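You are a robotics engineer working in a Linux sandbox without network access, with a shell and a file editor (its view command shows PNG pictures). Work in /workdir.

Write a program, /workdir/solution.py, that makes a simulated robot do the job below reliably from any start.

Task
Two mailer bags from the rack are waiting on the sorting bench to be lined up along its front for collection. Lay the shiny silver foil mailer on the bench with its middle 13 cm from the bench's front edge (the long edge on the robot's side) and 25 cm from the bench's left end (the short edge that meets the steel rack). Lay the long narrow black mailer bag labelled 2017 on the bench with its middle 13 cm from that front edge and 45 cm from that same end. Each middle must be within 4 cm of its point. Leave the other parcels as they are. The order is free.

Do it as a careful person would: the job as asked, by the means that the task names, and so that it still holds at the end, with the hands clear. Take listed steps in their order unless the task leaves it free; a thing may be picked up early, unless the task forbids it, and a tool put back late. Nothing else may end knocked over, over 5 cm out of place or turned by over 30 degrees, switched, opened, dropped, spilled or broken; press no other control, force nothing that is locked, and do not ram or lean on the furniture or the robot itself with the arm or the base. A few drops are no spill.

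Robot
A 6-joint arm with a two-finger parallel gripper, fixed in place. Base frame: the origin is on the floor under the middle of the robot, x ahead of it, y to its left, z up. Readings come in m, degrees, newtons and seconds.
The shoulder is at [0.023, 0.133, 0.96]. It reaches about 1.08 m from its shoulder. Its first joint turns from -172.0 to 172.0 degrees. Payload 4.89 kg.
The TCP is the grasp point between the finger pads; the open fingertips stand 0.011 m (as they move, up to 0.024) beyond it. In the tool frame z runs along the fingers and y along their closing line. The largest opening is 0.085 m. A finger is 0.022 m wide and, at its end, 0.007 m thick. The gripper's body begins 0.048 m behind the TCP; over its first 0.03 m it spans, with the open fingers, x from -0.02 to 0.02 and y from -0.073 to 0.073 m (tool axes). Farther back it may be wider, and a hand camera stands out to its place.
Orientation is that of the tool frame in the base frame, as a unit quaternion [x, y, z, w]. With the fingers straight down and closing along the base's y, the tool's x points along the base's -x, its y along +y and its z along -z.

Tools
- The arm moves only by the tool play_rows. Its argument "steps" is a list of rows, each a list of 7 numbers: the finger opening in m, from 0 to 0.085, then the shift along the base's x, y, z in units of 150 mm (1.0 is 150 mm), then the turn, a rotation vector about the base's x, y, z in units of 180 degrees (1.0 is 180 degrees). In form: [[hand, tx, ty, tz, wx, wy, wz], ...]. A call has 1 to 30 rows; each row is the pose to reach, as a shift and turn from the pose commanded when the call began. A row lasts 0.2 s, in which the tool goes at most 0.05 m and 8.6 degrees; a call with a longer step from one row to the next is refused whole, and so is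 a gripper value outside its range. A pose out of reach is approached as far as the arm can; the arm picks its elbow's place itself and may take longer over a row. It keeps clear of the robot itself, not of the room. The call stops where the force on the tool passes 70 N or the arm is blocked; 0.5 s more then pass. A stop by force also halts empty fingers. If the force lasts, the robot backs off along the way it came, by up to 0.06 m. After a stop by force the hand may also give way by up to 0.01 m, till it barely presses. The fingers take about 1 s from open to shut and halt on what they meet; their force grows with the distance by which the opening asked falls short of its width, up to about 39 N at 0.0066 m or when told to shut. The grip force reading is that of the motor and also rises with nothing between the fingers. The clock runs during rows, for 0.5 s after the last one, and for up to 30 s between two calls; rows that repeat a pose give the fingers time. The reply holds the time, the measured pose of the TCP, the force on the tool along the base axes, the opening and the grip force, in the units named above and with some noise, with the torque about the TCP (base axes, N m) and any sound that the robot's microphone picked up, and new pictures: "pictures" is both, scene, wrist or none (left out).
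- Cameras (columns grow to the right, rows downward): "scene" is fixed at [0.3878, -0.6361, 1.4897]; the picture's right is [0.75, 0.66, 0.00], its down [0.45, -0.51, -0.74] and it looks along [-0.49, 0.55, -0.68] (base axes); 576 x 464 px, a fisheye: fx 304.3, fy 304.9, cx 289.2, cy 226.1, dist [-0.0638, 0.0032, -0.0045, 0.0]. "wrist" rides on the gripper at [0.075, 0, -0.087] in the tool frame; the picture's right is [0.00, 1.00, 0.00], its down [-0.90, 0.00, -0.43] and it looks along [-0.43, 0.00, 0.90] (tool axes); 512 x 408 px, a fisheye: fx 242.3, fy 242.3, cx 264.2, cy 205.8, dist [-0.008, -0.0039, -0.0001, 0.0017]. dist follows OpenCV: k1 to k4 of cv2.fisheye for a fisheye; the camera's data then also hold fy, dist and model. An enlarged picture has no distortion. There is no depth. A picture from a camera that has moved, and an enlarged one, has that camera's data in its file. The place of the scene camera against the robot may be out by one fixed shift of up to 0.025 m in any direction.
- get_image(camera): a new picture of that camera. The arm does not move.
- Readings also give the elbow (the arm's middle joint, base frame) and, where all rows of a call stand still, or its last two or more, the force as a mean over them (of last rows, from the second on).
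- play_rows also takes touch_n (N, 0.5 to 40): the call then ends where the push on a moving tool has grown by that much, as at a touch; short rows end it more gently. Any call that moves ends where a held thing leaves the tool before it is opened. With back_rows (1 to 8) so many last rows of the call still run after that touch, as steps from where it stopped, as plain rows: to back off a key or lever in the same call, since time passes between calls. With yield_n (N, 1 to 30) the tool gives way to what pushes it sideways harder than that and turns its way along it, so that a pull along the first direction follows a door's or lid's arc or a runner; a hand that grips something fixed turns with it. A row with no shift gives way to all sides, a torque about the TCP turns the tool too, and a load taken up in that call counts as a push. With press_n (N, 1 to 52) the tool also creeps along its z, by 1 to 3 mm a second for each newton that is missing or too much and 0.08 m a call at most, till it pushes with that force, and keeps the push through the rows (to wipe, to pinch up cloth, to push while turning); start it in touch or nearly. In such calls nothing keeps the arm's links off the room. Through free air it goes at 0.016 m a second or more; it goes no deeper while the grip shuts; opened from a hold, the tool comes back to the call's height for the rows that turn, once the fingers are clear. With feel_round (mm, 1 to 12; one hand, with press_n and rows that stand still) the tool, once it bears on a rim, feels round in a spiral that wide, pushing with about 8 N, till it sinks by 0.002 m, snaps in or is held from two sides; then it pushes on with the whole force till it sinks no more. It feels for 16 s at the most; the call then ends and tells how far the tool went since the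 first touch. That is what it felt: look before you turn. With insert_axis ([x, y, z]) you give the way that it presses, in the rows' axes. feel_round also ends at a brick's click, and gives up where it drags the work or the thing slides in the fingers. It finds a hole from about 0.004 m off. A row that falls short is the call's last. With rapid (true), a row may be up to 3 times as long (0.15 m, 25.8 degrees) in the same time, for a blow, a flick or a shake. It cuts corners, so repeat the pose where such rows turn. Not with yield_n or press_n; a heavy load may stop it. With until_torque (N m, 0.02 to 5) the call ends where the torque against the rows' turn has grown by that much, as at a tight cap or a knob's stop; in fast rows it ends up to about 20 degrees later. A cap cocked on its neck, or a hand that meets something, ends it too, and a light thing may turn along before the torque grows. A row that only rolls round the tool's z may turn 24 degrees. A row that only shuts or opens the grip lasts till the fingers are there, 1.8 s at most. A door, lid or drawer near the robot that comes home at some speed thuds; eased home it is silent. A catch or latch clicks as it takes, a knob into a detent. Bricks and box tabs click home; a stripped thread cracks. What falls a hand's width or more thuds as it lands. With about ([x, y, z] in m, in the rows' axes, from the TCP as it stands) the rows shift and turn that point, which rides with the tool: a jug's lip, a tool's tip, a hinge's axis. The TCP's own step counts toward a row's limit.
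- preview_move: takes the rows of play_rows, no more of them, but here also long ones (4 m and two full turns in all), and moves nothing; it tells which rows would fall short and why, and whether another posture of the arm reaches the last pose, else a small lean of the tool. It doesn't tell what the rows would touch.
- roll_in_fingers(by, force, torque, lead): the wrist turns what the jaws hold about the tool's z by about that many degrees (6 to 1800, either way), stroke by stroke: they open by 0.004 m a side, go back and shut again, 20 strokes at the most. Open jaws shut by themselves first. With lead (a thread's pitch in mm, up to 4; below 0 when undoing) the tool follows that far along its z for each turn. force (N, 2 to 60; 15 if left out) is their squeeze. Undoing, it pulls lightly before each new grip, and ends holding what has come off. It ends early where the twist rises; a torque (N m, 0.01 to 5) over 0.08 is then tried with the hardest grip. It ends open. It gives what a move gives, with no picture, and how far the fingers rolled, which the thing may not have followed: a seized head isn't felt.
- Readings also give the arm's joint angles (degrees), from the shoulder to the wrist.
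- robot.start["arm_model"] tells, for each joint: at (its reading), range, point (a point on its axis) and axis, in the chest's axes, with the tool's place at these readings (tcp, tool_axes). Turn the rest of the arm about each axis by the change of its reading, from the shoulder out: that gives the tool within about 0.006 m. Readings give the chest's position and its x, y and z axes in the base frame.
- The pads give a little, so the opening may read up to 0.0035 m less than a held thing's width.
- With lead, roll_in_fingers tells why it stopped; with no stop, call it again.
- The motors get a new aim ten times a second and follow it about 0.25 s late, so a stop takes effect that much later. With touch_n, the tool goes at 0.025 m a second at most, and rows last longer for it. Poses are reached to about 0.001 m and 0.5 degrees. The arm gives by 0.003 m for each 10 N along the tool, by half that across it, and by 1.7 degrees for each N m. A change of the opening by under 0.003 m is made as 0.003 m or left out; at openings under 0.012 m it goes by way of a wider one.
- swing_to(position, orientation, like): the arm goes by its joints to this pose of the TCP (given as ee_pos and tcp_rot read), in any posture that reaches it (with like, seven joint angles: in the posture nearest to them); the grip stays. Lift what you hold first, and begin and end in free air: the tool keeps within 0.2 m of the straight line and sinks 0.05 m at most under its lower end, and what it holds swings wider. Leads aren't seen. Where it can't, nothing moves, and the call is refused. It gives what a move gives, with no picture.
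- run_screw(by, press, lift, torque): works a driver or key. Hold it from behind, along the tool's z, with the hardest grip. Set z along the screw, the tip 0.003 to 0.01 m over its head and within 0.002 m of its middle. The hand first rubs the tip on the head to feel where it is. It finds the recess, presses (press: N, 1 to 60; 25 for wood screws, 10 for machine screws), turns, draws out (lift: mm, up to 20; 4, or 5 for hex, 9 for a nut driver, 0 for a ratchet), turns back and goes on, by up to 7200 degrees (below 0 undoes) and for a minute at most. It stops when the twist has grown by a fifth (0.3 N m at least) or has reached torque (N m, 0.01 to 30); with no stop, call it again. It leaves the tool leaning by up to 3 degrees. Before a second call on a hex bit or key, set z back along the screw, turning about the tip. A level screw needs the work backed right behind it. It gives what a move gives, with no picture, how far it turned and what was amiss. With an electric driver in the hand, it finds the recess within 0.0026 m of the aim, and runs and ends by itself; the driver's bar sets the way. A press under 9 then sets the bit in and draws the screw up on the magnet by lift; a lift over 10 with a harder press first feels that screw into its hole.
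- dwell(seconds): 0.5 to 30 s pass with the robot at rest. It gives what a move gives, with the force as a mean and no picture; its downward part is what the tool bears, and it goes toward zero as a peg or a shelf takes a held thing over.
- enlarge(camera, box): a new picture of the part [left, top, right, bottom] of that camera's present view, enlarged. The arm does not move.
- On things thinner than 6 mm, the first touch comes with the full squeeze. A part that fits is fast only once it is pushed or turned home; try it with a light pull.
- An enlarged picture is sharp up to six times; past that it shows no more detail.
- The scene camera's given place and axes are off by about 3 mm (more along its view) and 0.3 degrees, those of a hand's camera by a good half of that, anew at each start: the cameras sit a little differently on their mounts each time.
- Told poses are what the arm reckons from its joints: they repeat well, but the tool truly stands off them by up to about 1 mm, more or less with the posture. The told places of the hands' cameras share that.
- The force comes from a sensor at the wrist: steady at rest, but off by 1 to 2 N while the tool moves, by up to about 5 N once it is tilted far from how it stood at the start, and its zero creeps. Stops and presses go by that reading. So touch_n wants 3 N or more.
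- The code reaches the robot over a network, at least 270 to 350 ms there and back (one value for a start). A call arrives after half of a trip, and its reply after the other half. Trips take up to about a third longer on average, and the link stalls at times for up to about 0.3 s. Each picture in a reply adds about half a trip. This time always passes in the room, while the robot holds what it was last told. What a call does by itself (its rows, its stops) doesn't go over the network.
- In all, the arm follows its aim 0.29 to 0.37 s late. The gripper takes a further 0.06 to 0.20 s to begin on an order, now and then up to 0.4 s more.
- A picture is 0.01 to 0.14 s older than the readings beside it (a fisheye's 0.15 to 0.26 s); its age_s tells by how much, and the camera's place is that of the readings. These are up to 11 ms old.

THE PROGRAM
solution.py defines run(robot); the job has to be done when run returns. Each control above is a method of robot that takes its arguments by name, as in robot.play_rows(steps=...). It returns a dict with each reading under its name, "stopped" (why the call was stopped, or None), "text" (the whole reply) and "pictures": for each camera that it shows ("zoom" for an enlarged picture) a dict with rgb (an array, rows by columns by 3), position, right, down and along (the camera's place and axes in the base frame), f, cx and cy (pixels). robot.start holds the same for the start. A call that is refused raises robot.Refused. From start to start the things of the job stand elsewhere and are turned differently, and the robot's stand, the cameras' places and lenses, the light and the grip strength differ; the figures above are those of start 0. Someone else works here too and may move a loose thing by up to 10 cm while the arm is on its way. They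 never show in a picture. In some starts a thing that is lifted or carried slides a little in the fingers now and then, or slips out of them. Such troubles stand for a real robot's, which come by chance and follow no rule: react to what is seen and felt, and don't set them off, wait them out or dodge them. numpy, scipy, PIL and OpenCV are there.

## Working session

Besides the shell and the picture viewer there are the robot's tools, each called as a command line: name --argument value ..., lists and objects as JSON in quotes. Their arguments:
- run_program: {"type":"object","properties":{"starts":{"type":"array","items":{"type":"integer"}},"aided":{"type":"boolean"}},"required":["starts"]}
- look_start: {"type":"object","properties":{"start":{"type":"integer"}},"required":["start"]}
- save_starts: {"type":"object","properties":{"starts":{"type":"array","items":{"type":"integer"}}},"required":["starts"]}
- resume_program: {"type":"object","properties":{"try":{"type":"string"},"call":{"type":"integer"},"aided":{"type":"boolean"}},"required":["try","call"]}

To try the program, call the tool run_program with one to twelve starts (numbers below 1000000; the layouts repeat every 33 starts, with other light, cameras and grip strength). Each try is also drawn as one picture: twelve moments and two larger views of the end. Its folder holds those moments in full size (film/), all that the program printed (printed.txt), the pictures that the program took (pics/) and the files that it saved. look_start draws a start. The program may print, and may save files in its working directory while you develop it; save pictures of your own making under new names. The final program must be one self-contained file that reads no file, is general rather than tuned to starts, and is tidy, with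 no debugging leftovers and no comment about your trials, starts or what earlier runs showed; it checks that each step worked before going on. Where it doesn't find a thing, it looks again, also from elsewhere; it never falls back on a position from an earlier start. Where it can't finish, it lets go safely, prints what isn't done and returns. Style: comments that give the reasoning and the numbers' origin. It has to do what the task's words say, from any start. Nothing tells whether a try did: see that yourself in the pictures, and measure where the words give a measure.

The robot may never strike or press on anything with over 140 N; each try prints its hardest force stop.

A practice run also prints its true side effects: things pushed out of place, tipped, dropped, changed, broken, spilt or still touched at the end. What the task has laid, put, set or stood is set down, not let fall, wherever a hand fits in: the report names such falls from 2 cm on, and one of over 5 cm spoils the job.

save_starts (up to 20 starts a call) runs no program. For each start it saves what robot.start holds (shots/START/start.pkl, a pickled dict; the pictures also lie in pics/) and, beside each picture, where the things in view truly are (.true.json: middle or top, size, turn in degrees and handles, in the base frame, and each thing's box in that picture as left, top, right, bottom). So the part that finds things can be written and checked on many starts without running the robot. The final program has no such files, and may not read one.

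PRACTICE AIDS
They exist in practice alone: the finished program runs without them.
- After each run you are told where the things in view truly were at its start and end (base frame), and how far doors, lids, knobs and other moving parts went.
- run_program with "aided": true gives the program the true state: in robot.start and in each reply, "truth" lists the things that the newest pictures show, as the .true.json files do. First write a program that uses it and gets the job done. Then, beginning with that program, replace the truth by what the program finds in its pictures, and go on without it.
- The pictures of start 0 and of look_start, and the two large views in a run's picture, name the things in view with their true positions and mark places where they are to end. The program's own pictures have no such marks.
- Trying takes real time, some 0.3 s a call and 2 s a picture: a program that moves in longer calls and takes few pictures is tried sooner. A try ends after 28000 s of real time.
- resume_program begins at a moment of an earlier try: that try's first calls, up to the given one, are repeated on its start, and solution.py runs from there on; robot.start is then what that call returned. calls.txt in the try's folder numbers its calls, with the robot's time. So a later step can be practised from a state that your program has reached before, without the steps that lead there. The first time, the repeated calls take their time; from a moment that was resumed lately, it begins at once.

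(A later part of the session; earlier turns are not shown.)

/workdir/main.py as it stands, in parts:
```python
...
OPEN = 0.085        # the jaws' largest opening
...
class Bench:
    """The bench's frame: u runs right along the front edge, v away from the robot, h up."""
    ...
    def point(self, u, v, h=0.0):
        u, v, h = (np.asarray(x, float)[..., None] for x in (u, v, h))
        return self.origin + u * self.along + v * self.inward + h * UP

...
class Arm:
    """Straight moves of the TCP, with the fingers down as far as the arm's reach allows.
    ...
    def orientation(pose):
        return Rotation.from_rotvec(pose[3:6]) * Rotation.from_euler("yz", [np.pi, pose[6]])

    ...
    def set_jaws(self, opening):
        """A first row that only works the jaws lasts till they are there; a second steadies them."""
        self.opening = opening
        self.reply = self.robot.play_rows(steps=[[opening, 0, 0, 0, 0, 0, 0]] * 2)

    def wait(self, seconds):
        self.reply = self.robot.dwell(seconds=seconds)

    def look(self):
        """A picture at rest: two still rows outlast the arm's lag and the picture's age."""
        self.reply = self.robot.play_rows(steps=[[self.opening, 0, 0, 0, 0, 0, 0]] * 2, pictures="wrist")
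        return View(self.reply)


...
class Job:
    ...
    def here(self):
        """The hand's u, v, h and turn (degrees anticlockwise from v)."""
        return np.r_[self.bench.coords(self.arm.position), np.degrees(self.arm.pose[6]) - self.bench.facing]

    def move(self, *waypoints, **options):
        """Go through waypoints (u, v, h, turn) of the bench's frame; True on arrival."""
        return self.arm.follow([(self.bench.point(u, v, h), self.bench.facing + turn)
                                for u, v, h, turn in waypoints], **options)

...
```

```bash
cd /workdir; for s in 16 29 30; do echo == $s; cat runs/021_start$s/trace.txt | awk '/HOOK/{p=1} p' | head -75 | cut -c1-130; done
```

```text
== 16
HOOK off 0.06
  move  t44.5 at[772 173  55   1] ln0 op12.4 gf6.2 Fz-0.9  
  move  t46.7 at[714 130 105   1] ln0 op12.4 gf5.9 Fz0.0  
  move  t58.9 at[249 130  57   0] ln0 op17.6 gf0.1 Fz0.1  
  HOLD False t60.4 at[250 130  57   0] ln0 op12.8 gf0.2 Fz0.12  
CARRY silver foil mailer False
  move  t62.2 at[250 130  39   0] ln0 op12.8 gf0.1 Fz0.7  
  move  t66.1 at[250 130  63   0] ln0 op85.1 gf0.1 Fz-0.6  
  move  t69.4 at[280 130  62   0] ln1 op85.1 gf0.2 Fz0.3  
  SHIFT False -60.0 0.00 0.00 e0.000
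  move  t72.8 at[250 130  79   0] ln0 op85.1 gf0.0 Fz0.0  
  SHIFT False -60.0 0.00 0.00 e0.000
WITHDRAW silver foil mailer
  move  t75.9 at[250 130 170   0] ln0 op85.1 gf0.1 Fz-0.1  
  move  t77.8 at[350 100 300   0] ln0 op85.1 gf0.1 Fz0.0  
    find silver [728 158] 28 sc0.06 sn1.00 fl0.73 lb0.075
    find black  [648 130] 2 sc0.80 sn0.86 fl0.83 lb0.067
  move  t82.9 at[700 100 300   0] ln0 op85.1 gf0.0 Fz0.7  
    find silver [715 145] 6 sc0.63 sn1.00 fl1.00 lb0.094
  move  t86.5 at[715 146 170   6] ln0 op85.1 gf0.1 Fz0.8  
    find silver [720 150] 22 sc0.83 sn1.00 fl1.00 lb0.116
    find black  [645  78] 10 sc0.64 sn0.73 fl0.70 lb0.039
  move  t90.4 at[704 143 115   1] ln0 op85.1 gf0.0 Fz0.5  
    find silver [709 148] 4 sc0.92 sn1.00 fl1.00 lb0.106
  move  t95.4 at[704 143  66   1] ln0 op85.1 gf0.0 Fz0.5  
    find silver [718 123] 12 sc0.80 sn0.99 fl0.95 lb0.094
CLOSE_IN silver foil mailer True
  HOLD True t101.8 at[704 143  67   1] ln0 op11.5 gf1.7 Fz1.26  
  move  t103.6 at[704 143 105   1] ln0 op11.2 gf0.2 Fz-0.4  
  HOLD False t104.9 at[704 143 104   1] ln0 op11.2 gf0.1 Fz-0.23  
CARRY silver foil mailer False
  move FALSE t108.7 at[705 143  50   1] ln0 op11.2 gf0.1 Fz2.1 stopped in row 14: the force on the tool changed by as much  
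  move  t113.3 at[704 143 102   1] ln0 op84.8 gf0.1 Fz-0.2  
  move  t116.7 at[734 143 102   1] ln0 op84.8 gf0.0 Fz0.8  
  SHIFT False 5.0 0.97 0.97 e0.342
  move  t119.9 at[704 143 121   1] ln0 op85.1 gf0.1 Fz-0.2  
  SHIFT True -7.5 0.97 0.94 e0.311
  move  t122.9 at[704 144  92   1] ln0 op85.1 gf0.0 Fz0.5  
  move  t140.1 at[704 143 102   1] ln0 op85.1 gf0.0 Fz0.1  
  move  t143.4 at[734 143 102   1] ln0 op84.8 gf0.1 Fz-0.1  
  SHIFT False 5.0 0.96 0.96 e0.338
  move  t146.7 at[704 143 120   1] ln0 op84.8 gf0.0 Fz-0.6  
  SHIFT True -7.5 0.98 0.93 e0.314
  move  t149.7 at[704 143  92   1] ln0 op84.8 gf0.0 Fz0.4  
  move  t166.6 at[704 143 102   1] ln0 op85.1 gf0.1 Fz-0.3  
  move  t169.7 at[734 144 102   1] ln0 op85.1 gf0.0 Fz0.3  
  SHIFT False 5.0 0.96 0.96 e0.340
  move  t173.0 at[704 143 120   1] ln0 op84.8 gf0.1 Fz0.3  
  SHIFT True -7.5 0.98 0.94 e0.316
  move  t176.1 at[704 144  92   1] ln0 op84.8 gf0.1 Fz0.3  
  move  t193.4 at[704 143 102   1] ln0 op85.1 gf0.2 Fz0.1  
  move  t196.9 at[734 144 102   1] ln0 op85.1 gf0.1 Fz0.1  
  SHIFT False 5.0 0.96 0.96 e0.344
  move  t200.1 at[703 143 120   1] ln0 op84.8 gf0.0 Fz0.9  
  SHIFT True -7.5 0.98 0.93 e0.310
  move  t203.1 at[704 143  92   1] ln0 op84.8 gf0.0 Fz1.1  
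  move  t220.2 at[704 143 102   1] ln0 op85.1 gf0.1 Fz-0.3  
  move  t223.3 at[734 144 103   1] ln0 op85.1 gf0.1 Fz0.5  
  SHIFT False 5.0 0.97 0.97 e0.342
  move  t226.6 at[704 144 120   1] ln0 op84.8 gf0.1 Fz-0.2  
  SHIFT True -7.5 0.97 0.95 e0.308
  move  t229.8 at[704 143  93   1] ln0 op84.8 gf0.0 Fz0.5  
  move  t247.1 at[704 143 102   1] ln0 op85.1 gf0.0 Fz-0.2  
  move  t250.5 at[734 144 103   0] ln0 op85.1 gf0.0 Fz0.3  
  SHIFT False 5.0 0.96 0.96 e0.345
  move  t253.7 at[704 143 120   1] ln0 op85.1 gf0.0 Fz0.4  
  SHIFT True -7.5 0.97 0.93 e0.312
  move  t256.9 at[704 143  92   1] ln0 op84.8 gf0.1 Fz1.0  
  move  t274.1 at[704 143 102   0] ln0 op85.1 gf0.0 Fz-0.2  
  move  t277.5 at[734 144 102   0] ln0 op85.1 gf0.0 Fz0.2  
  SHIFT False 5.0 0.97 0.97 e0.341
  move  t280.8 at[705 144 120   1] ln0 op84.8 gf0.1 Fz0.4  
  SHIFT True -7.5 0.98 0.95 e0.314
  move  t283.8 at[704 143  92   1] ln0 op84.8 gf0.0 Fz1.0  
  move  t300.9 at[703 143 102   1] ln0 op85.1 gf0.1 Fz0.1  
== 29
HOOK off 0.035
  move  t49.0 at[948 160  49 -14] ln8 op17.1 gf3.5 Fz-0.4  
  move  t53.1 at[689 130 105  -9] ln0 op17.1 gf3.2 Fz-0.2  
  move  t64.6 at[250 130  58   0] ln0 op18.3 gf0.0 Fz0.4  
  HOLD False t66.2 at[250 130  58   0] ln0 op13.3 gf0.0 Fz0.35  
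CARRY silver foil mailer False
  move  t68.1 at[250 131  39   0] ln0 op13.3 gf0.0 Fz0.0  
  move  t72.4 at[250 130  62   0] ln0 op85.3 gf0.1 Fz0.5  
  move  t75.7 at[279 130  62   0] ln0 op85.3 gf0.0 Fz-0.1  
  SHIFT False -60.0 0.00 0.00 e0.000
  move  t79.3 at[250 131  80   0] ln0 op85.3 gf0.2 Fz0.3  
  SHIFT False -2.5 0.90 0.90 e0.002
WITHDRAW silver foil mailer
  move  t82.6 at[250 131 170   1] ln0 op85.3 gf0.1 Fz0.0  
  move  t84.6 at[350 100 300  -1] ln0 op85.3 gf0.0 Fz0.3  
    find silver [739 153] 22 sc0.46 sn1.00 fl0.91 lb0.254
    find black  [651 130] 4 sc0.84 sn0.92 fl0.88 lb0.082
  move  t89.9 at[700 100 300   0] ln0 op85.3 gf0.1 Fz0.1  
    find silver [698 168] 22 sc0.40 sn1.00 fl1.00 lb0.227
  move  t93.7 at[697 167 170  22] ln0 op85.3 gf0.0 Fz0.1  
    find silver [689  80] -86 sc0.66 sn1.00 fl0.92 lb0.065
    find black  [649 135] -2 sc0.35 sn0.52 fl0.45 lb0.002
  move  t99.2 at[689  80 170  94] ln0 op85.3 gf0.0 Fz0.3  
    find silver [704 135] 2 sc0.88 sn1.00 fl1.00 lb0.090
    find black  [649  70] 2 sc0.25 sn0.48 fl0.38 lb0.001
  move  t105.5 at[705 135 170   2] ln0 op85.3 gf0.1 Fz0.1  
    find silver [713 128] 20 sc0.70 sn1.00 fl1.00 lb0.140
    find black  [643  78] 16 sc0.55 sn0.67 fl0.62 lb0.001
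  move  t109.5 at[688 119 116  -5] ln0 op84.7 gf0.1 Fz0.2  
    find silver [714 143] 12 sc0.88 sn1.00 fl0.99 lb0.159
  move  t112.9 at[688 119 170  -5] ln0 op85.3 gf0.1 Fz-0.1  
  move  t114.2 at[688 119 170  -6] ln0 op85.3 gf0.1 Fz-0.3  
    find silver [702 165] 22 sc0.76 sn1.00 fl1.00 lb0.227
    find black  [310 318] 54 sc0.56 sn0.98 fl0.94 lb0.040
CLOSE_IN silver foil mailer False
  move  t118.4 at[688  99 300   0] ln1 op84.7 gf0.1 Fz0.0  
    find silver [717 135] 12 sc0.89 sn1.00 fl0.99 lb0.163
    find black  [652  73] 2 sc0.42 sn0.60 fl0.52 lb0.000
  move  t122.0 at[701 100 300   0] ln0 op84.7 gf0.1 Fz-0.1  
    find black  [650  73] 2 sc0.43 sn0.60 fl0.53 lb0.000
  move  t126.7 at[349 100 300   0] ln0 op85.3 gf0.1 Fz-0.1  
    find black  [652 130] 2 sc0.83 sn0.91 fl0.87 lb0.086
  move  t131.8 at[717 135 170  12] ln0 op85.3 gf0.0 Fz0.5  
    find silver [710 125] 18 sc0.66 sn1.00 fl1.00 lb0.099
    find black  [648 135] -4 sc0.35 sn0.57 fl0.47 lb0.002
  move  t136.3 at[690 118 107  -4] ln0 op84.7 gf0.0 Fz0.3  
    find silver [715 138] 12 sc0.87 sn1.00 fl0.98 lb0.150
  move  t139.6 at[690 119 170  -4] ln0 op85.3 gf0.1 Fz-0.1  
  move  t140.9 at[690 119 170  -4] ln0 op85.3 gf0.0 Fz-0.4  
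    find silver [700 165] 22 sc0.76 sn1.00 fl1.00 lb0.218
    find black  [647 128] 4 sc0.47 sn0.65 fl0.57 lb0.000
  move  t145.0 at[700 164 169  22] ln0 op85.3 gf0.0 Fz0.3  
    find silver [685 190] -88 sc0.67 sn1.00 fl0.92 lb0.120
    find black  [650 135] -2 sc0.34 sn0.52 fl0.44 lb0.001
  move  t152.3 at[685 190 107  92] ln0 op84.7 gf0.2 Fz0.6  
    find silver [710 140] 2 sc0.73 sn1.00 fl1.00 lb0.121
  move  t155.8 at[685 190 170  92] ln0 op84.7 gf0.1 Fz0.1  
  move  t157.0 at[685 190 170  92] ln0 op85.3 gf0.1 Fz0.0  
    find silver [683 190] -86 sc0.64 sn1.00 fl0.91 lb0.189
    find black  [645  58] -2 sc0.25 sn0.42 fl0.36 lb0.001
  move  t161.2 at[683 189 107  94] ln0 op85.3 gf0.0 Fz0.5  
    find silver [704 138] 2 sc0.68 sn0.99 fl0.89 lb0.090
CLOSE_IN silver foil mailer False
  move  t164.7 at[683 189 170  94] ln0 op85.3 gf0.1 Fz0.1  
  move  t168.6 at[683 100 300   0] ln0 op85.3 gf0.1 Fz-0.2  
    find silver [721 138] 12 sc0.86 sn1.00 fl0.99 lb0.190
    find black  [651  75] 2 sc0.45 sn0.62 fl0.55 lb0.000
  move  t172.0 at[700  99 300   0] ln0 op85.3 gf0.2 Fz0.2  
    find black  [650  73] 2 sc0.45 sn0.61 fl0.55 lb0.003
  move  t176.8 at[349 100 300   0] ln0 op85.3 gf0.0 Fz0.3  
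    find black  [653 130] 2 sc0.83 sn0.90 fl0.87 lb0.084
  move  t181.9 at[722 138 170  12] ln0 op85.3 gf0.1 Fz0.2  
    find silver [702 163] 16 sc0.69 sn1.00 fl1.00 lb0.152
    find black  [649  78] 0 sc0.32 sn0.54 fl0.44 lb0.001
  move  t185.4 at[701 162 170  16] ln0 op85.3 gf0.2 Fz0.1  
== 30
HOOK off 0.035
  move  t47.7 at[794 141  68 -12] ln1 op20.4 gf7.6 Fz-1.0  
  move  t50.0 at[679 131 104  -9] ln0 op19.9 gf6.5 Fz-0.1  
  move  t62.0 at[250 131  58   0] ln0 op19.7 gf5.8 Fz-0.6  
  HOLD True t62.0 at[250 131  58   0] ln0 op19.7 gf5.8 Fz-0.6  
  move  t63.8 at[250 130  40   0] ln0 op19.7 gf5.3 Fz1.9  
CARRY silver foil mailer True
  move  t67.4 at[249 130  62   0] ln0 op85.7 gf0.0 Fz-1.5  
  move  t70.7 at[280 130  62   0] ln0 op85.9 gf0.0 Fz-0.8  
  SHIFT True 32.5 0.52 -0.05 e0.135
  move  t74.0 at[250 130  53   0] ln0 op85.7 gf0.1 Fz-0.3  
  move  t91.0 at[250 129  62   0] ln0 op85.7 gf0.0 Fz-1.0  
  move  t94.3 at[279 129  62   0] ln0 op85.7 gf0.1 Fz-0.6  
  SHIFT True 27.5 0.81 0.06 e0.096
  move  t97.6 at[251 130  53   0] ln0 op85.7 gf0.0 Fz0.6  
  move  t114.6 at[250 129  62   0] ln0 op85.2 gf0.1 Fz-0.9  
  move  t117.9 at[280 130  63   0] ln0 op85.2 gf0.0 Fz-0.5  
  SHIFT True 30.0 0.70 0.00 e0.122
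  move  t121.3 at[250 130  52   0] ln0 op85.2 gf0.1 Fz-0.7  
  move  t138.5 at[250 130  62   0] ln0 op85.2 gf0.0 Fz-0.8  
  move  t141.7 at[280 130  62   0] ln0 op85.2 gf0.0 Fz-0.7  
  SHIFT True 37.5 0.65 0.05 e0.111
  move  t145.1 at[250 130  53   0] ln0 op85.7 gf0.0 Fz0.0  
  move  t162.1 at[250 129  62  -1] ln0 op85.2 gf0.1 Fz-0.9  
  move  t165.2 at[280 130  62   0] ln0 op85.2 gf0.0 Fz-0.6  
  SHIFT True 30.0 0.87 -0.00 e0.044
  move  t168.6 at[250 129  53   0] ln0 op85.2 gf0.0 Fz-0.4  
  move  t185.6 at[250 130  63  -1] ln0 op84.5 gf0.1 Fz-1.2  
  move  t189.4 at[281 129  62   0] ln0 op85.2 gf0.1 Fz-0.7  
  SHIFT True 60.0 0.64 0.17 e0.136
  move  t192.7 at[250 130  53   0] ln0 op85.2 gf0.0 Fz-0.7  
  move  t209.7 at[250 130  63   0] ln0 op85.2 gf0.0 Fz-1.3  
  move  t213.0 at[280 129  62  -1] ln0 op85.2 gf0.0 Fz-0.5  
  SHIFT True 20.0 0.86 -0.01 e0.074
  move  t216.4 at[250 130  53   0] ln0 op85.2 gf0.1 Fz-0.7  
  move  t233.5 at[250 129  63   0] ln0 op85.2 gf0.1 Fz-1.0  
  move  t236.7 at[280 130  62   0] ln0 op85.2 gf0.1 Fz0.3  
  SHIFT True 30.0 0.78 0.04 e0.043
  move  t240.1 at[250 129  53   0] ln0 op85.2 gf0.0 Fz-0.4  
  move  t257.1 at[251 130  63  -1] ln0 op85.2 gf0.1 Fz-0.5  
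  move  t260.2 at[280 130  63   0] ln1 op85.7 gf0.2 Fz-0.5  
  SHIFT True 7.5 0.53 0.52 e0.119
  move  t263.6 at[250 130  53  -1] ln0 op85.2 gf0.1 Fz-0.4  
  move  t280.8 at[250 129  63   0] ln0 op84.7 gf0.1 Fz-1.0  
  move  t283.8 at[280 129  63  -1] ln0 op84.7 gf0.1 Fz-1.2  
  SHIFT True 27.5 0.86 0.08 e0.092
  move  t287.1 at[250 130  52   0] ln0 op84.7 gf0.1 Fz0.0  
  move  t304.4 at[250 129  63  -1] ln0 op85.2 gf0.0 Fz-0.9  
  move  t307.6 at[281 130  62   0] ln0 op85.7 gf0.0 Fz0.9  
  SHIFT True 27.5 0.89 0.04 e0.109
  move  t310.9 at[250 130  53  -1] ln0 op85.7 gf0.1 Fz-0.7  
  move  t327.9 at[250 130  63   0] ln0 op85.7 gf0.1 Fz0.0  
  move  t331.1 at[280 130  63   0] ln0 op85.9 gf0.0 Fz-0.2  
  SHIFT True 42.5 0.35 -0.02 e0.132
  move  t334.3 at[250 129  52   0] ln0 op85.7 gf0.0 Fz0.0  
  move  t351.5 at[250 130  63   0] ln0 op85.9 gf0.1 Fz-0.3  
  move  t354.7 at[279 129  63  -1] ln0 op85.7 gf0.1 Fz-0.5  
  SHIFT True 25.0 0.63 -0.02 e0.137
  move  t358.1 at[250 130  52   0] ln0 op85.9 gf0.1 Fz-0.9  
  move  t375.3 at[250 130  63   0] ln0 op85.7 gf0.1 Fz-0.8  
  move  t378.5 at[280 129  63   0] ln0 op85.9 gf0.1 Fz0.1  
  SHIFT True 32.5 0.44 0.00 e0.145
  move  t381.8 at[250 129  52   0] ln0 op85.9 gf0.0 Fz0.0  
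  move  t399.0 at[250 130  63   0] ln0 op85.2 gf0.0 Fz-0.7  
  move  t402.3 at[279 129  63   0] ln0 op85.7 gf0.2 Fz-0.5  
  SHIFT True 25.0 0.29 0.14 e0.131
  move  t405.7 at[251 130  52   0] ln0 op85.2 gf0.0 Fz0.1  
  move  t422.9 at[250 129  63   0] ln0 op85.7 gf0.1 Fz-1.2  
  move  t426.1 at[280 130  63  -1] ln0 op85.9 gf0.1 Fz0.2  
  SHIFT True 37.5 0.33 0.04 e0.133
  move  t429.4 at[250 130  52   0] ln0 op85.9 gf0.1 Fz-0.2  
  move  t446.5 at[250 130  63   0] ln0 op85.9 gf0.1 Fz-0.7  
  move  t449.6 at[280 129  62   0] ln0 op85.7 gf0.0 Fz-0.2  
  SHIFT True 27.5 0.32 0.18 e0.118
  move  t452.9 at[251 130  52  -1] ln0 op85.9 gf0.1 Fz0.0  
```

```bash
cd /workdir && cat runs/021_start30/trace.txt | awk '/HOOK/{exit} 1' | cut -c1-130; head -45 runs/021_start30/calls.txt | cut -c1-150
```

```text
  move  t6.4 at[-101   90  300    0] ln0 op85.2 gf0.1 Fz0.2  
  move  t9.8 at[-100  170  170    0] ln0 op85.2 gf0.1 Fz-0.2  
BENCH 0.1654 0.8032 0.7777 0.7078 0.7064 0.0
  move  t14.4 at[701 100 300   0] ln0 op85.2 gf0.0 Fz0.5  
    find silver [867 115] -14 sc0.61 sn1.00 fl0.98 lb0.169
    find black  [650 123] 4 sc0.52 sn0.96 fl0.91 lb0.048
  move  t19.0 at[867 115 170 -14] ln0 op85.2 gf0.1 Fz-0.1  
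    find silver [870 115] -10 sc0.95 sn1.00 fl0.97 lb0.091
    find black  [650 125] 2 sc0.95 sn1.00 fl0.98 lb0.080
  move  t23.0 at[870 115  75  -9] ln0 op85.2 gf0.1 Fz0.3  
    find silver [809 133] -26 sc0.65 sn0.86 fl0.77 lb0.060
  move  t26.4 at[870 115 169  -9] ln0 op85.2 gf0.0 Fz0.1  
  move  t27.6 at[870 115 170  -9] ln0 op85.2 gf0.1 Fz-0.5  
    find silver [807 135] -24 sc0.81 sn0.99 fl0.93 lb0.078
    find black  [652 128] 0 sc0.94 sn1.00 fl0.97 lb0.069
  move  t31.2 at[807 135 170 -24] ln0 op85.2 gf0.1 Fz-0.2  
    find silver [798 140] -16 sc0.85 sn1.00 fl0.95 lb0.076
    find black  [653 130] 0 sc0.93 sn1.00 fl0.96 lb0.062
  move  t35.6 at[794 141  75 -12] ln0 op85.2 gf0.2 Fz0.1  
    find silver [799 138] -14 sc0.85 sn0.99 fl0.92 lb0.084
  move  t40.4 at[794 142  29 -12] ln0 op85.2 gf0.1 Fz4.1  
    find silver [801 143] -10 sc0.75 sn0.83 fl0.81 lb0.092
CLOSE_IN silver foil mailer True
  HOLD True t45.9 at[796 141  31 -12] ln1 op21.1 gf10.9 Fz7.57  
1 2.9 s play_rows
2 4.2 s play_rows
3 6.4 s play_rows
4 7.8 s play_rows
5 9.8 s play_rows
6 11.2 s play_rows
7 14.4 s play_rows
8 15.7 s play_rows
9 19.0 s play_rows
10 20.4 s play_rows
11 23.0 s play_rows
12 24.4 s play_rows
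13 26.4 s play_rows
14 27.6 s play_rows
15 28.9 s play_rows
16 31.2 s play_rows
17 32.6 s play_rows
18 35.6 s play_rows
19 36.9 s play_rows
20 40.4 s play_rows
21 41.8 s play_rows
22 45.9 s play_rows
23 47.7 s play_rows
24 50.0 s play_rows
25 52.0 s play_rows
26 53.9 s dwell
27 56.6 s play_rows
28 62.0 s play_rows
29 63.8 s play_rows
30 65.9 s play_rows
31 67.4 s play_rows
32 68.7 s play_rows
33 70.7 s play_rows
34 72.1 s play_rows
35 74.0 s play_rows
36 89.9 s dwell
37 91.0 s play_rows
38 92.4 s play_rows
39 94.3 s play_rows
40 95.7 s play_rows
41 97.6 s play_rows
42 113.5 s dwell
43 114.6 s play_rows
44 116.0 s play_rows
45 117.9 s play_rows
```

View /workdir/runs/021_start30/film.png

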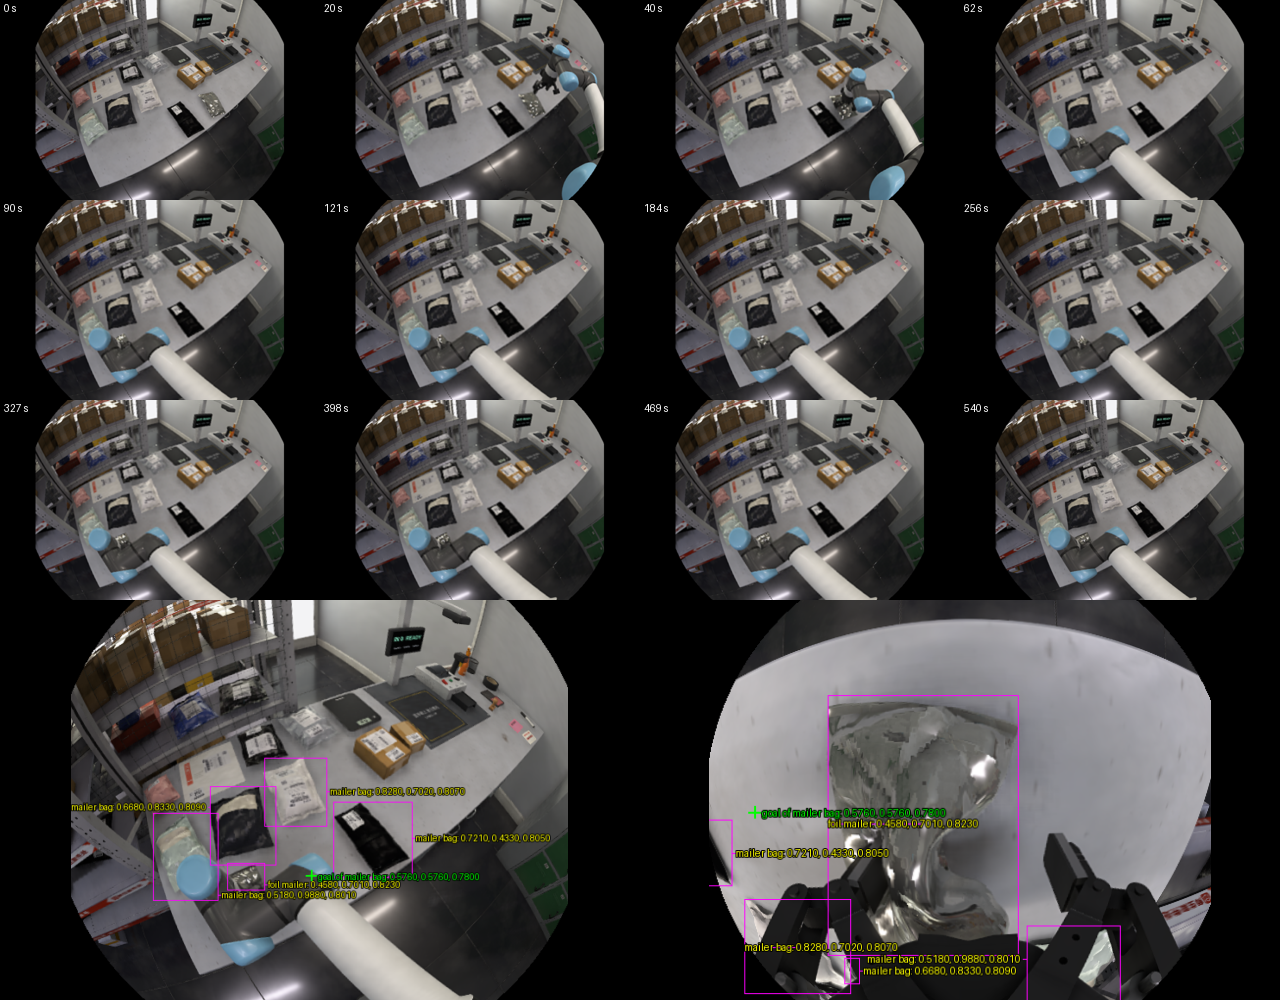

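```bash
cd /workdir && cp main.py main_v3_stack.py && cp main_v2.py main.py && cat > exp_head.py <<'EOF'

# ======== experiment scaffolding
def resume_job(robot, line):
    job = Job.__new__(Job)
    job.arm = Arm.__new__(Arm)
    a = job.arm; a.robot = robot; a.reply = robot.start; a.opening = OPEN
    a.shoulder = np.array([0.023, 0.133, 0.96]); a.lean = lambda p: np.zeros(3)
    x = list(map(float, line.split())); job.bench = Bench(np.array(x[:3]), np.array(x[3:]))
    return job
def st(j, tag=''):
    r = j.arm.reply
    print(tag, f"t{r['t']} at{np.round(j.here()*[1000,1000,1000,1]).astype(int)} op{r['opening']*1000:.1f} gf{r['grasp_force']} F{r.get('mean force', r['wrist_force'])} T{r['torque']} {(r['stopped'] or '')[:50]}")
_n = [0]
def snap(j, tag):
    v = j.arm.look(); _n[0] += 1
    cv2.imwrite(f'x{_n[0]:02d}.png', cv2.putText(np.ascontiguousarray(v.rgb.astype(np.uint8)[..., ::-1]), tag, (5, 20), 0, .7, (0, 255, 255), 2))
    st(j, tag)
EOF
cat > exp6.py <<'EOF'
def run(robot):
    print({k: v for k, v in robot.start.items() if k not in ('pictures', 'text', 'arm_model')})
    j = resume_job(robot, '0.1654 0.8032 0.7777 0.7078 0.7064 0.0')
    snap(j, 'open')
    j.move((0.25, 0.13, 0.11, 0), step=0.01); snap(j, 'up')
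    r = robot.enlarge(camera='wrist', box=[40, 170, 280, 400])
    cv2.imwrite('z1.png', r['pictures']['zoom']['rgb'][..., ::-1])
    r = robot.enlarge(camera='scene', box=[130, 230, 260, 330])
    cv2.imwrite('z2.png', r['pictures']['zoom']['rgb'][..., ::-1])
    j.move((0.45, 0.05, 0.14, 60), step=0.02); snap(j, 'turned')
    r = robot.get_image(camera='scene'); cv2.imwrite('z3.png', r['pictures']['scene']['rgb'][..., ::-1])
EOF
cat main.py exp_head.py exp6.py > solution.py; cat mont.py
```

```text
import sys,cv2,numpy as np,glob
def mont(files,out,cols=3,size=(640,510)):
    ims=[]
    for f in files:
        im=cv2.resize(cv2.imread(f),size,interpolation=cv2.INTER_CUBIC); cv2.putText(im,'/'.join(f.split('/')[-3:])[-40:],(5,18),0,.55,(0,255,255),1); ims.append(im)
    while len(ims)%cols: ims.append(ims[0]*0)
    cv2.imwrite(out,np.vstack([np.hstack(ims[i:i+cols]) for i in range(0,len(ims),cols)]))
if __name__=='__main__':
    cols=int(sys.argv[2]); w=1920//cols if cols>2 else 800
    mont(sys.argv[3:],sys.argv[1],cols,(w,int(w*.8)))
```

resume_program --try "021_start30" --call 30

```text
start 30: the program ran to its end; ended at 80 s after 8 calls; force stops 0; side effects: mailer is still touched; picture: runs/022_start30/film.png
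truly, at the start (base frame, m): foil mailer middle [0.864, 0.272, 0.799], turned 37.0 degrees; sorting bench front top [0.859, 0.293, 0.78], turned -45.0 degrees; mailer bag middle [0.721, 0.433, 0.805], turned 45.0 degrees
truly, at the end (base frame, m): foil mailer middle [0.541, 0.527, 0.914]; sorting bench front top [0.859, 0.293, 0.78], turned -45.0 degrees; mailer bag middle [0.721, 0.433, 0.805], turned 45.0 degrees; mailer bag middle [0.668, 0.833, 0.809], turned -45.0 degrees; mailer bag middle [0.828, 0.702, 0.807], turned -45.0 degrees
{'stopped': None, 't': 65.9, 'ee_pos': [0.4335, 0.7178, 0.8171], 'tcp_rot': [-0.38, 0.925, 0.001, 0.002], 'wrist_force': [0.0, 0.5, 0.2], 'mean force': [-0.04, 0.46, 0.72], 'torque': [0.08, 0.01, 0.02], 'opening': 0.0857, 'grasp_force': 0.0, 'joint angles': [53.0, 52.8, 0.0, 61.0, 114.0, 90.0, 8.2], 'elbow': [0.258, 0.275, 1.2171], "joints allow a turn about the tool's z of": [160.0, -180.0], 'chest position': [0.0, -0.0, 0.96], 'chest axes': [[1.0, 0.0, 0.0], [0.0, 1.0, 0.0], [0.0, 0.0, 1.0]]}
open t67.2 at[250 129  39   0] op85.9 gf0.1 F[-0.07, 0.52, 0.12] T[0.09, -0.03, 0.03] 
up t71.3 at[249 131 110   0] op85.7 gf0.2 F[0.55, 0.22, -1.03] T[0.14, 0.08, 0.0] 
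turned t78.8 at[451  50 140  60] op85.7 gf0.0 F[-0.18, 0.37, -0.26] T[0.0, 0.14, -0.01]
```

```bash
cd /workdir && python3 mont.py pics/a.png 3 runs/022_start30/x0*.png runs/022_start30/z*.png
```

```text
(no output)
```

View /workdir/pics/a.png

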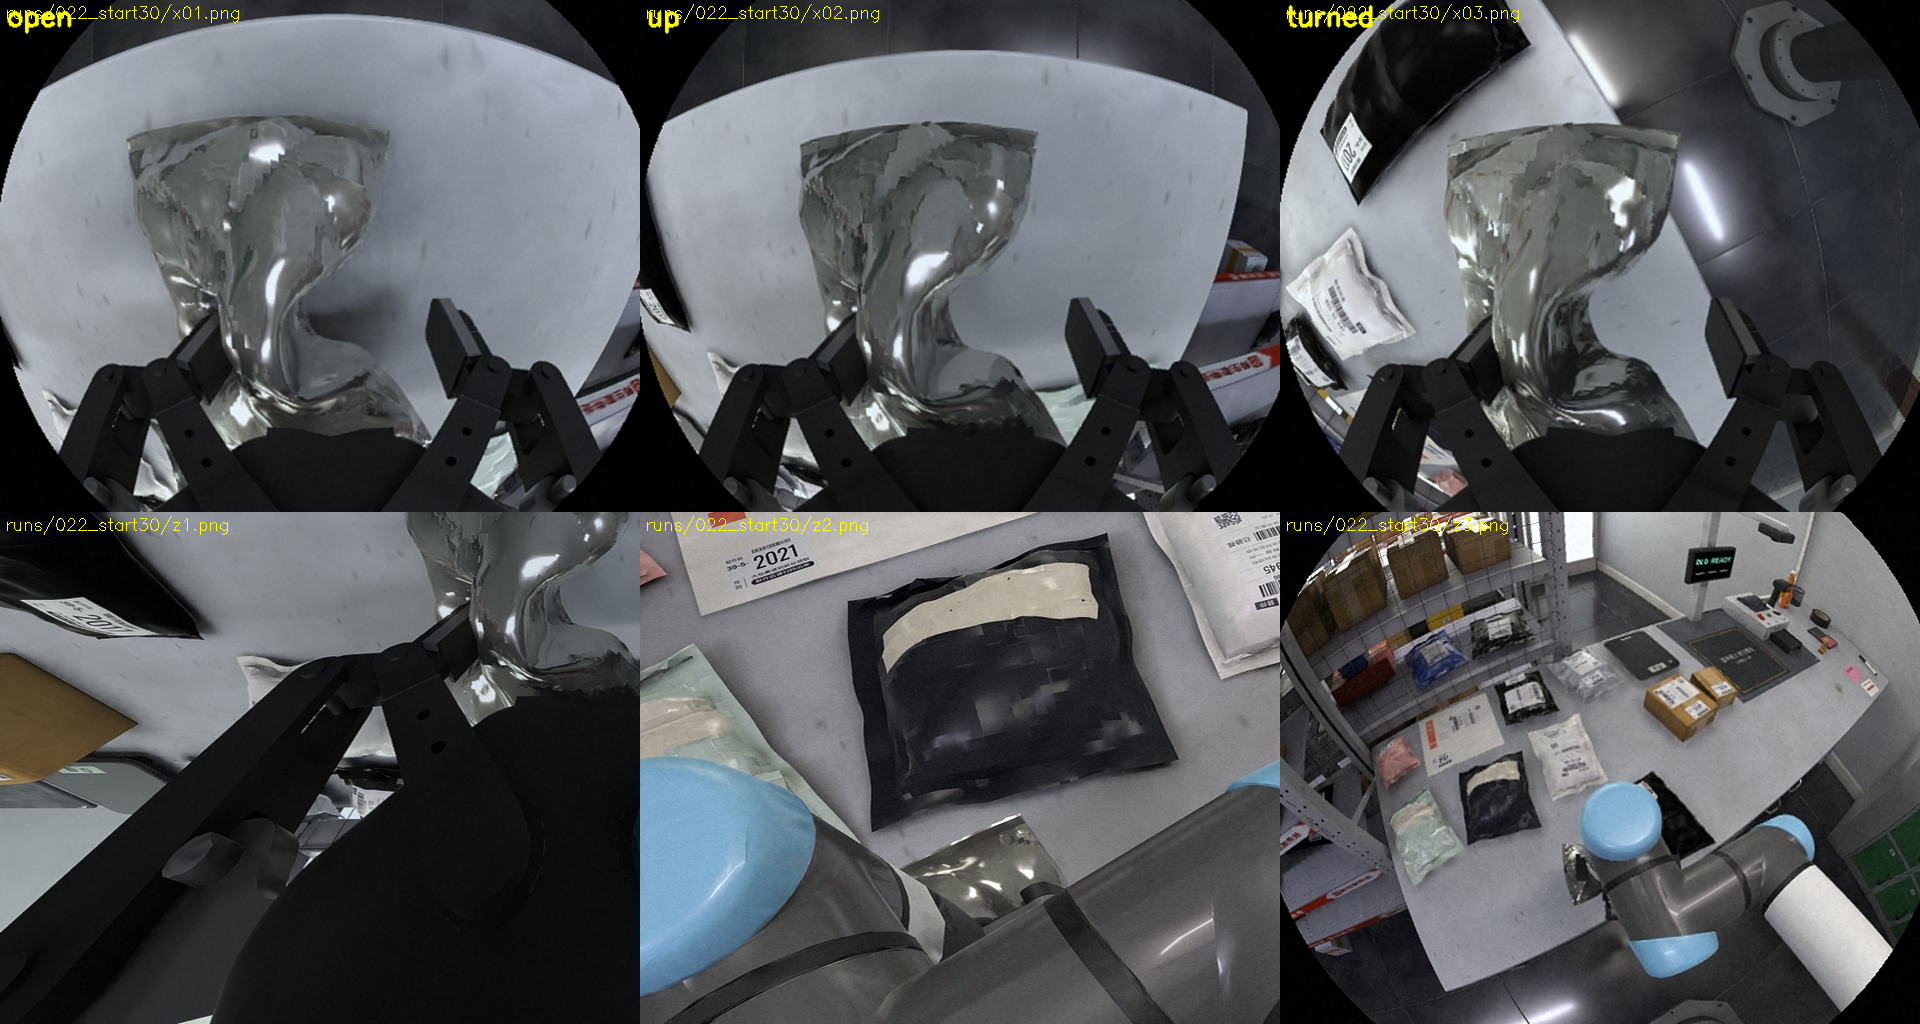

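```bash
cd /workdir && cat > exp7.py <<'EOF'
def run(robot):
    j = resume_job(robot, '0.1654 0.8032 0.7777 0.7078 0.7064 0.0')
    j.move((0.25, 0.13, 0.052, 0), step=0.01); snap(j, 'start')
    j.arm.set_jaws(0.0); snap(j, 'shut')
    for k in range(3):
        j.arm.wait(4); snap(j, 'wait')
    j.arm.set_jaws(OPEN); snap(j, 'opened')
    j.move((0.25, 0.13, 0.09, 0), step=0.01); snap(j, 'up')
    j.move((0.29, 0.13, 0.09, 0), step=0.01); snap(j, 'aside')
EOF
cat main.py exp_head.py exp7.py > solution.py
```

```text
(no output)
```

resume_program --try "021_start30" --call 30

```text
start 30: the program ran to its end; ended at 104 s after 16 calls; force stops 0; side effects: mailer is still touched; picture: runs/023_start30/film.png
truly, at the start (base frame, m): foil mailer middle [0.864, 0.272, 0.799], turned 37.0 degrees; sorting bench front top [0.859, 0.293, 0.78], turned -45.0 degrees; mailer bag middle [0.721, 0.433, 0.805], turned 45.0 degrees
truly, at the end (base frame, m): foil mailer middle [0.478, 0.669, 0.864]; sorting bench front top [0.859, 0.293, 0.78], turned -45.0 degrees; mailer bag middle [0.721, 0.433, 0.805], turned 45.0 degrees; mailer bag middle [0.668, 0.833, 0.809], turned -45.0 degrees; mailer bag middle [0.518, 0.988, 0.801], turned -45.0 degrees; mailer bag middle [0.828, 0.702, 0.807], turned -45.0 degrees
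start t68.5 at[250 130  51   0] op85.7 gf0.0 F[0.38, -0.25, -0.92] T[0.26, 0.05, -0.03] 
shut t74.1 at[250 130  52   0] op10.1 gf21.9 F[0.0, -0.18, 0.21] T[0.04, -0.05, 0.04] 
wait t80.5 at[250 130  52   0] op10.1 gf21.7 F[0.16, 0.31, 0.22] T[0.15, 0.1, 0.01] 
wait t87.0 at[250 130  52   0] op9.6 gf21.2 F[0.61, -0.08, -0.03] T[0.16, 0.1, 0.02] 
wait t93.5 at[250 130  52   0] op9.6 gf20.2 F[0.4, 0.06, 0.0] T[0.11, 0.12, 0.02] 
opened t97.3 at[250 130  52   0] op85.2 gf0.1 F[0.16, -0.2, -0.09] T[0.21, 0.1, 0.01] 
up t100.6 at[250 131  90   0] op85.2 gf0.0 F[0.32, 0.27, -1.04] T[0.19, 0.04, 0.01] 
aside t104.1 at[290 130  90   0] op85.2 gf0.1 F[-0.17, -0.02, -0.22] T[0.13, -0.03, 0.02]
```

```bash
cd /workdir && python3 mont.py pics/a.png 4 runs/023_start30/x*.png
```

```text
(no output)
```

View /workdir/pics/a.png

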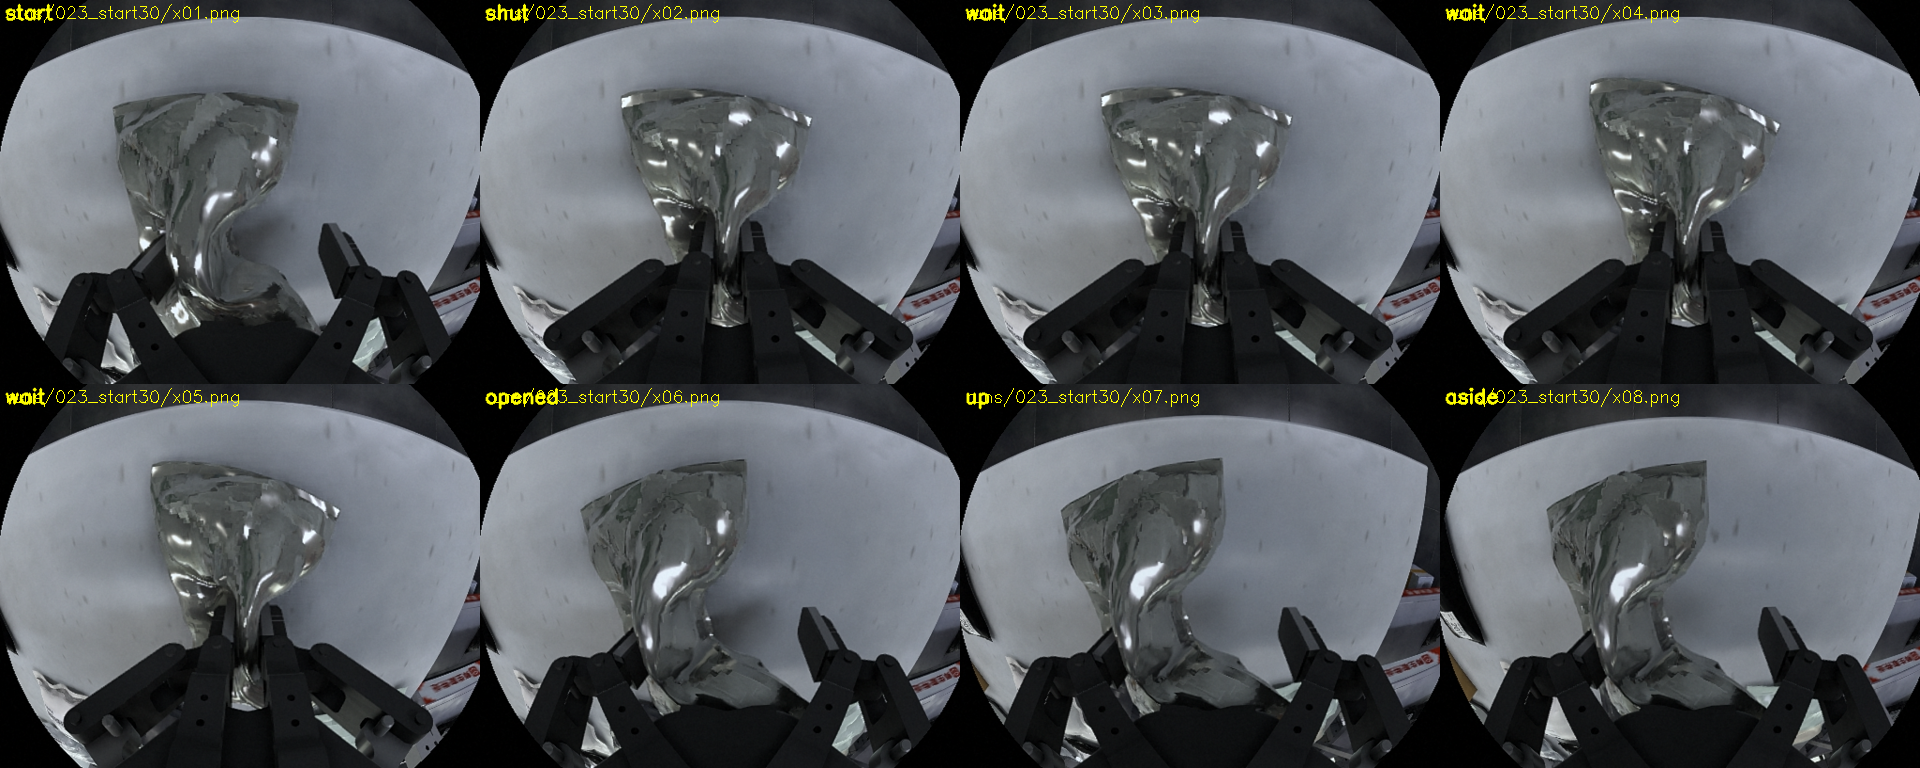

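```bash
cd /workdir && cat >> exp_head.py <<'EOF'
def go(j, u, v, h, turn=0, roll=0, pitch=0, opening=None, step=0.01, **o):
    """roll: about v (positive lowers the u+ finger); pitch: about u"""
    a = j.arm
    if opening is not None: a.opening = opening
    p0 = a.position; R0 = Rotation.from_quat(a.reply['tcp_rot'])
    p1 = j.bench.point(u, v, h)
    R1 = Rotation.from_rotvec(np.radians(roll) * j.bench.inward + np.radians(pitch) * j.bench.along) * Arm.orientation(np.r_[0, 0, 0, 0, 0, 0, np.radians(j.bench.facing + turn)])
    w = (R1 * R0.inv()).as_rotvec()
    n = min(30, int(max(np.linalg.norm(p1 - p0) / step, np.linalg.norm(w) / np.radians(5))) + 1)
    a.reply = a.robot.play_rows(steps=[[a.opening, *((p1 - p0) * k / n / .15).tolist(), *(w * k / n / np.pi).tolist()] for k in range(1, n + 1)], **o)
EOF
cat > exp7.py <<'EOF'
def run(robot):
    j = resume_job(robot, '0.1654 0.8032 0.7777 0.7078 0.7064 0.0')
    snap(j, 'start')
    go(j, .25, .13, .036, roll=25); snap(j, 'roll+25')
    go(j, .25, .13, .036, roll=-25); snap(j, 'roll-25')
    go(j, .25, .13, .062); snap(j, 'up')
    go(j, .25, .13, .032, pitch=25); snap(j, 'pitch+25')
    go(j, .25, .13, .032, pitch=-25); snap(j, 'pitch-25')
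    go(j, .25, .13, .09); snap(j, 'up')
    j.move((0.29, 0.13, 0.09, 0), step=0.01); snap(j, 'aside')
EOF
cat main.py exp_head.py exp7.py > solution.py
```

```text
(no output)
```

resume_program --try "021_start30" --call 30

```text
start 30: the program ran to its end; ended at 95 s after 15 calls; force stops 0; side effects: mailer is still touched; picture: runs/024_start30/film.png
truly, at the start (base frame, m): foil mailer middle [0.864, 0.272, 0.799], turned 37.0 degrees; sorting bench front top [0.859, 0.293, 0.78], turned -45.0 degrees; mailer bag middle [0.721, 0.433, 0.805], turned 45.0 degrees
truly, at the end (base frame, m): foil mailer middle [0.48, 0.674, 0.865]; sorting bench front top [0.859, 0.293, 0.78], turned -45.0 degrees; mailer bag middle [0.721, 0.433, 0.805], turned 45.0 degrees; mailer bag middle [0.668, 0.833, 0.809], turned -45.0 degrees; mailer bag middle [0.518, 0.988, 0.801], turned -45.0 degrees; mailer bag middle [0.828, 0.702, 0.807], turned -45.0 degrees
start t67.2 at[250 129  39   0] op85.9 gf0.1 F[-0.07, 0.52, 0.12] T[0.09, -0.03, 0.03] 
roll+25 t70.7 at[251 132  40   0] op85.9 gf0.7 F[2.0, -1.04, 7.46] T[-0.19, -0.26, -0.03] 
roll-25 t75.1 at[248 129  32   0] op85.7 gf0.0 F[-0.61, -0.68, -0.06] T[0.25, 0.03, 0.08] 
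up t78.8 at[250 130  62   0] op85.9 gf0.1 F[-0.16, 0.0, -0.6] T[0.15, -0.05, -0.04] 
pitch+25 t82.5 at[250 130  32   0] op85.2 gf0.0 F[-0.95, -0.77, 2.8] T[0.1, 0.04, 0.06] 
pitch-25 t87.0 at[250 130  32   0] op85.7 gf0.0 F[0.83, 0.89, -0.46] T[0.12, -0.02, -0.07] 
up t91.0 at[251 130  90   0] op85.7 gf0.1 F[0.01, 0.16, -0.98] T[0.14, -0.05, -0.01] 
aside t94.4 at[290 129  90   0] op85.7 gf0.1 F[-0.38, -0.22, -0.72] T[0.24, -0.06, 0.01]
```

```bash
cd /workdir && python3 mont.py pics/a.png 4 runs/024_start30/x*.png
```

```text
(no output)
```

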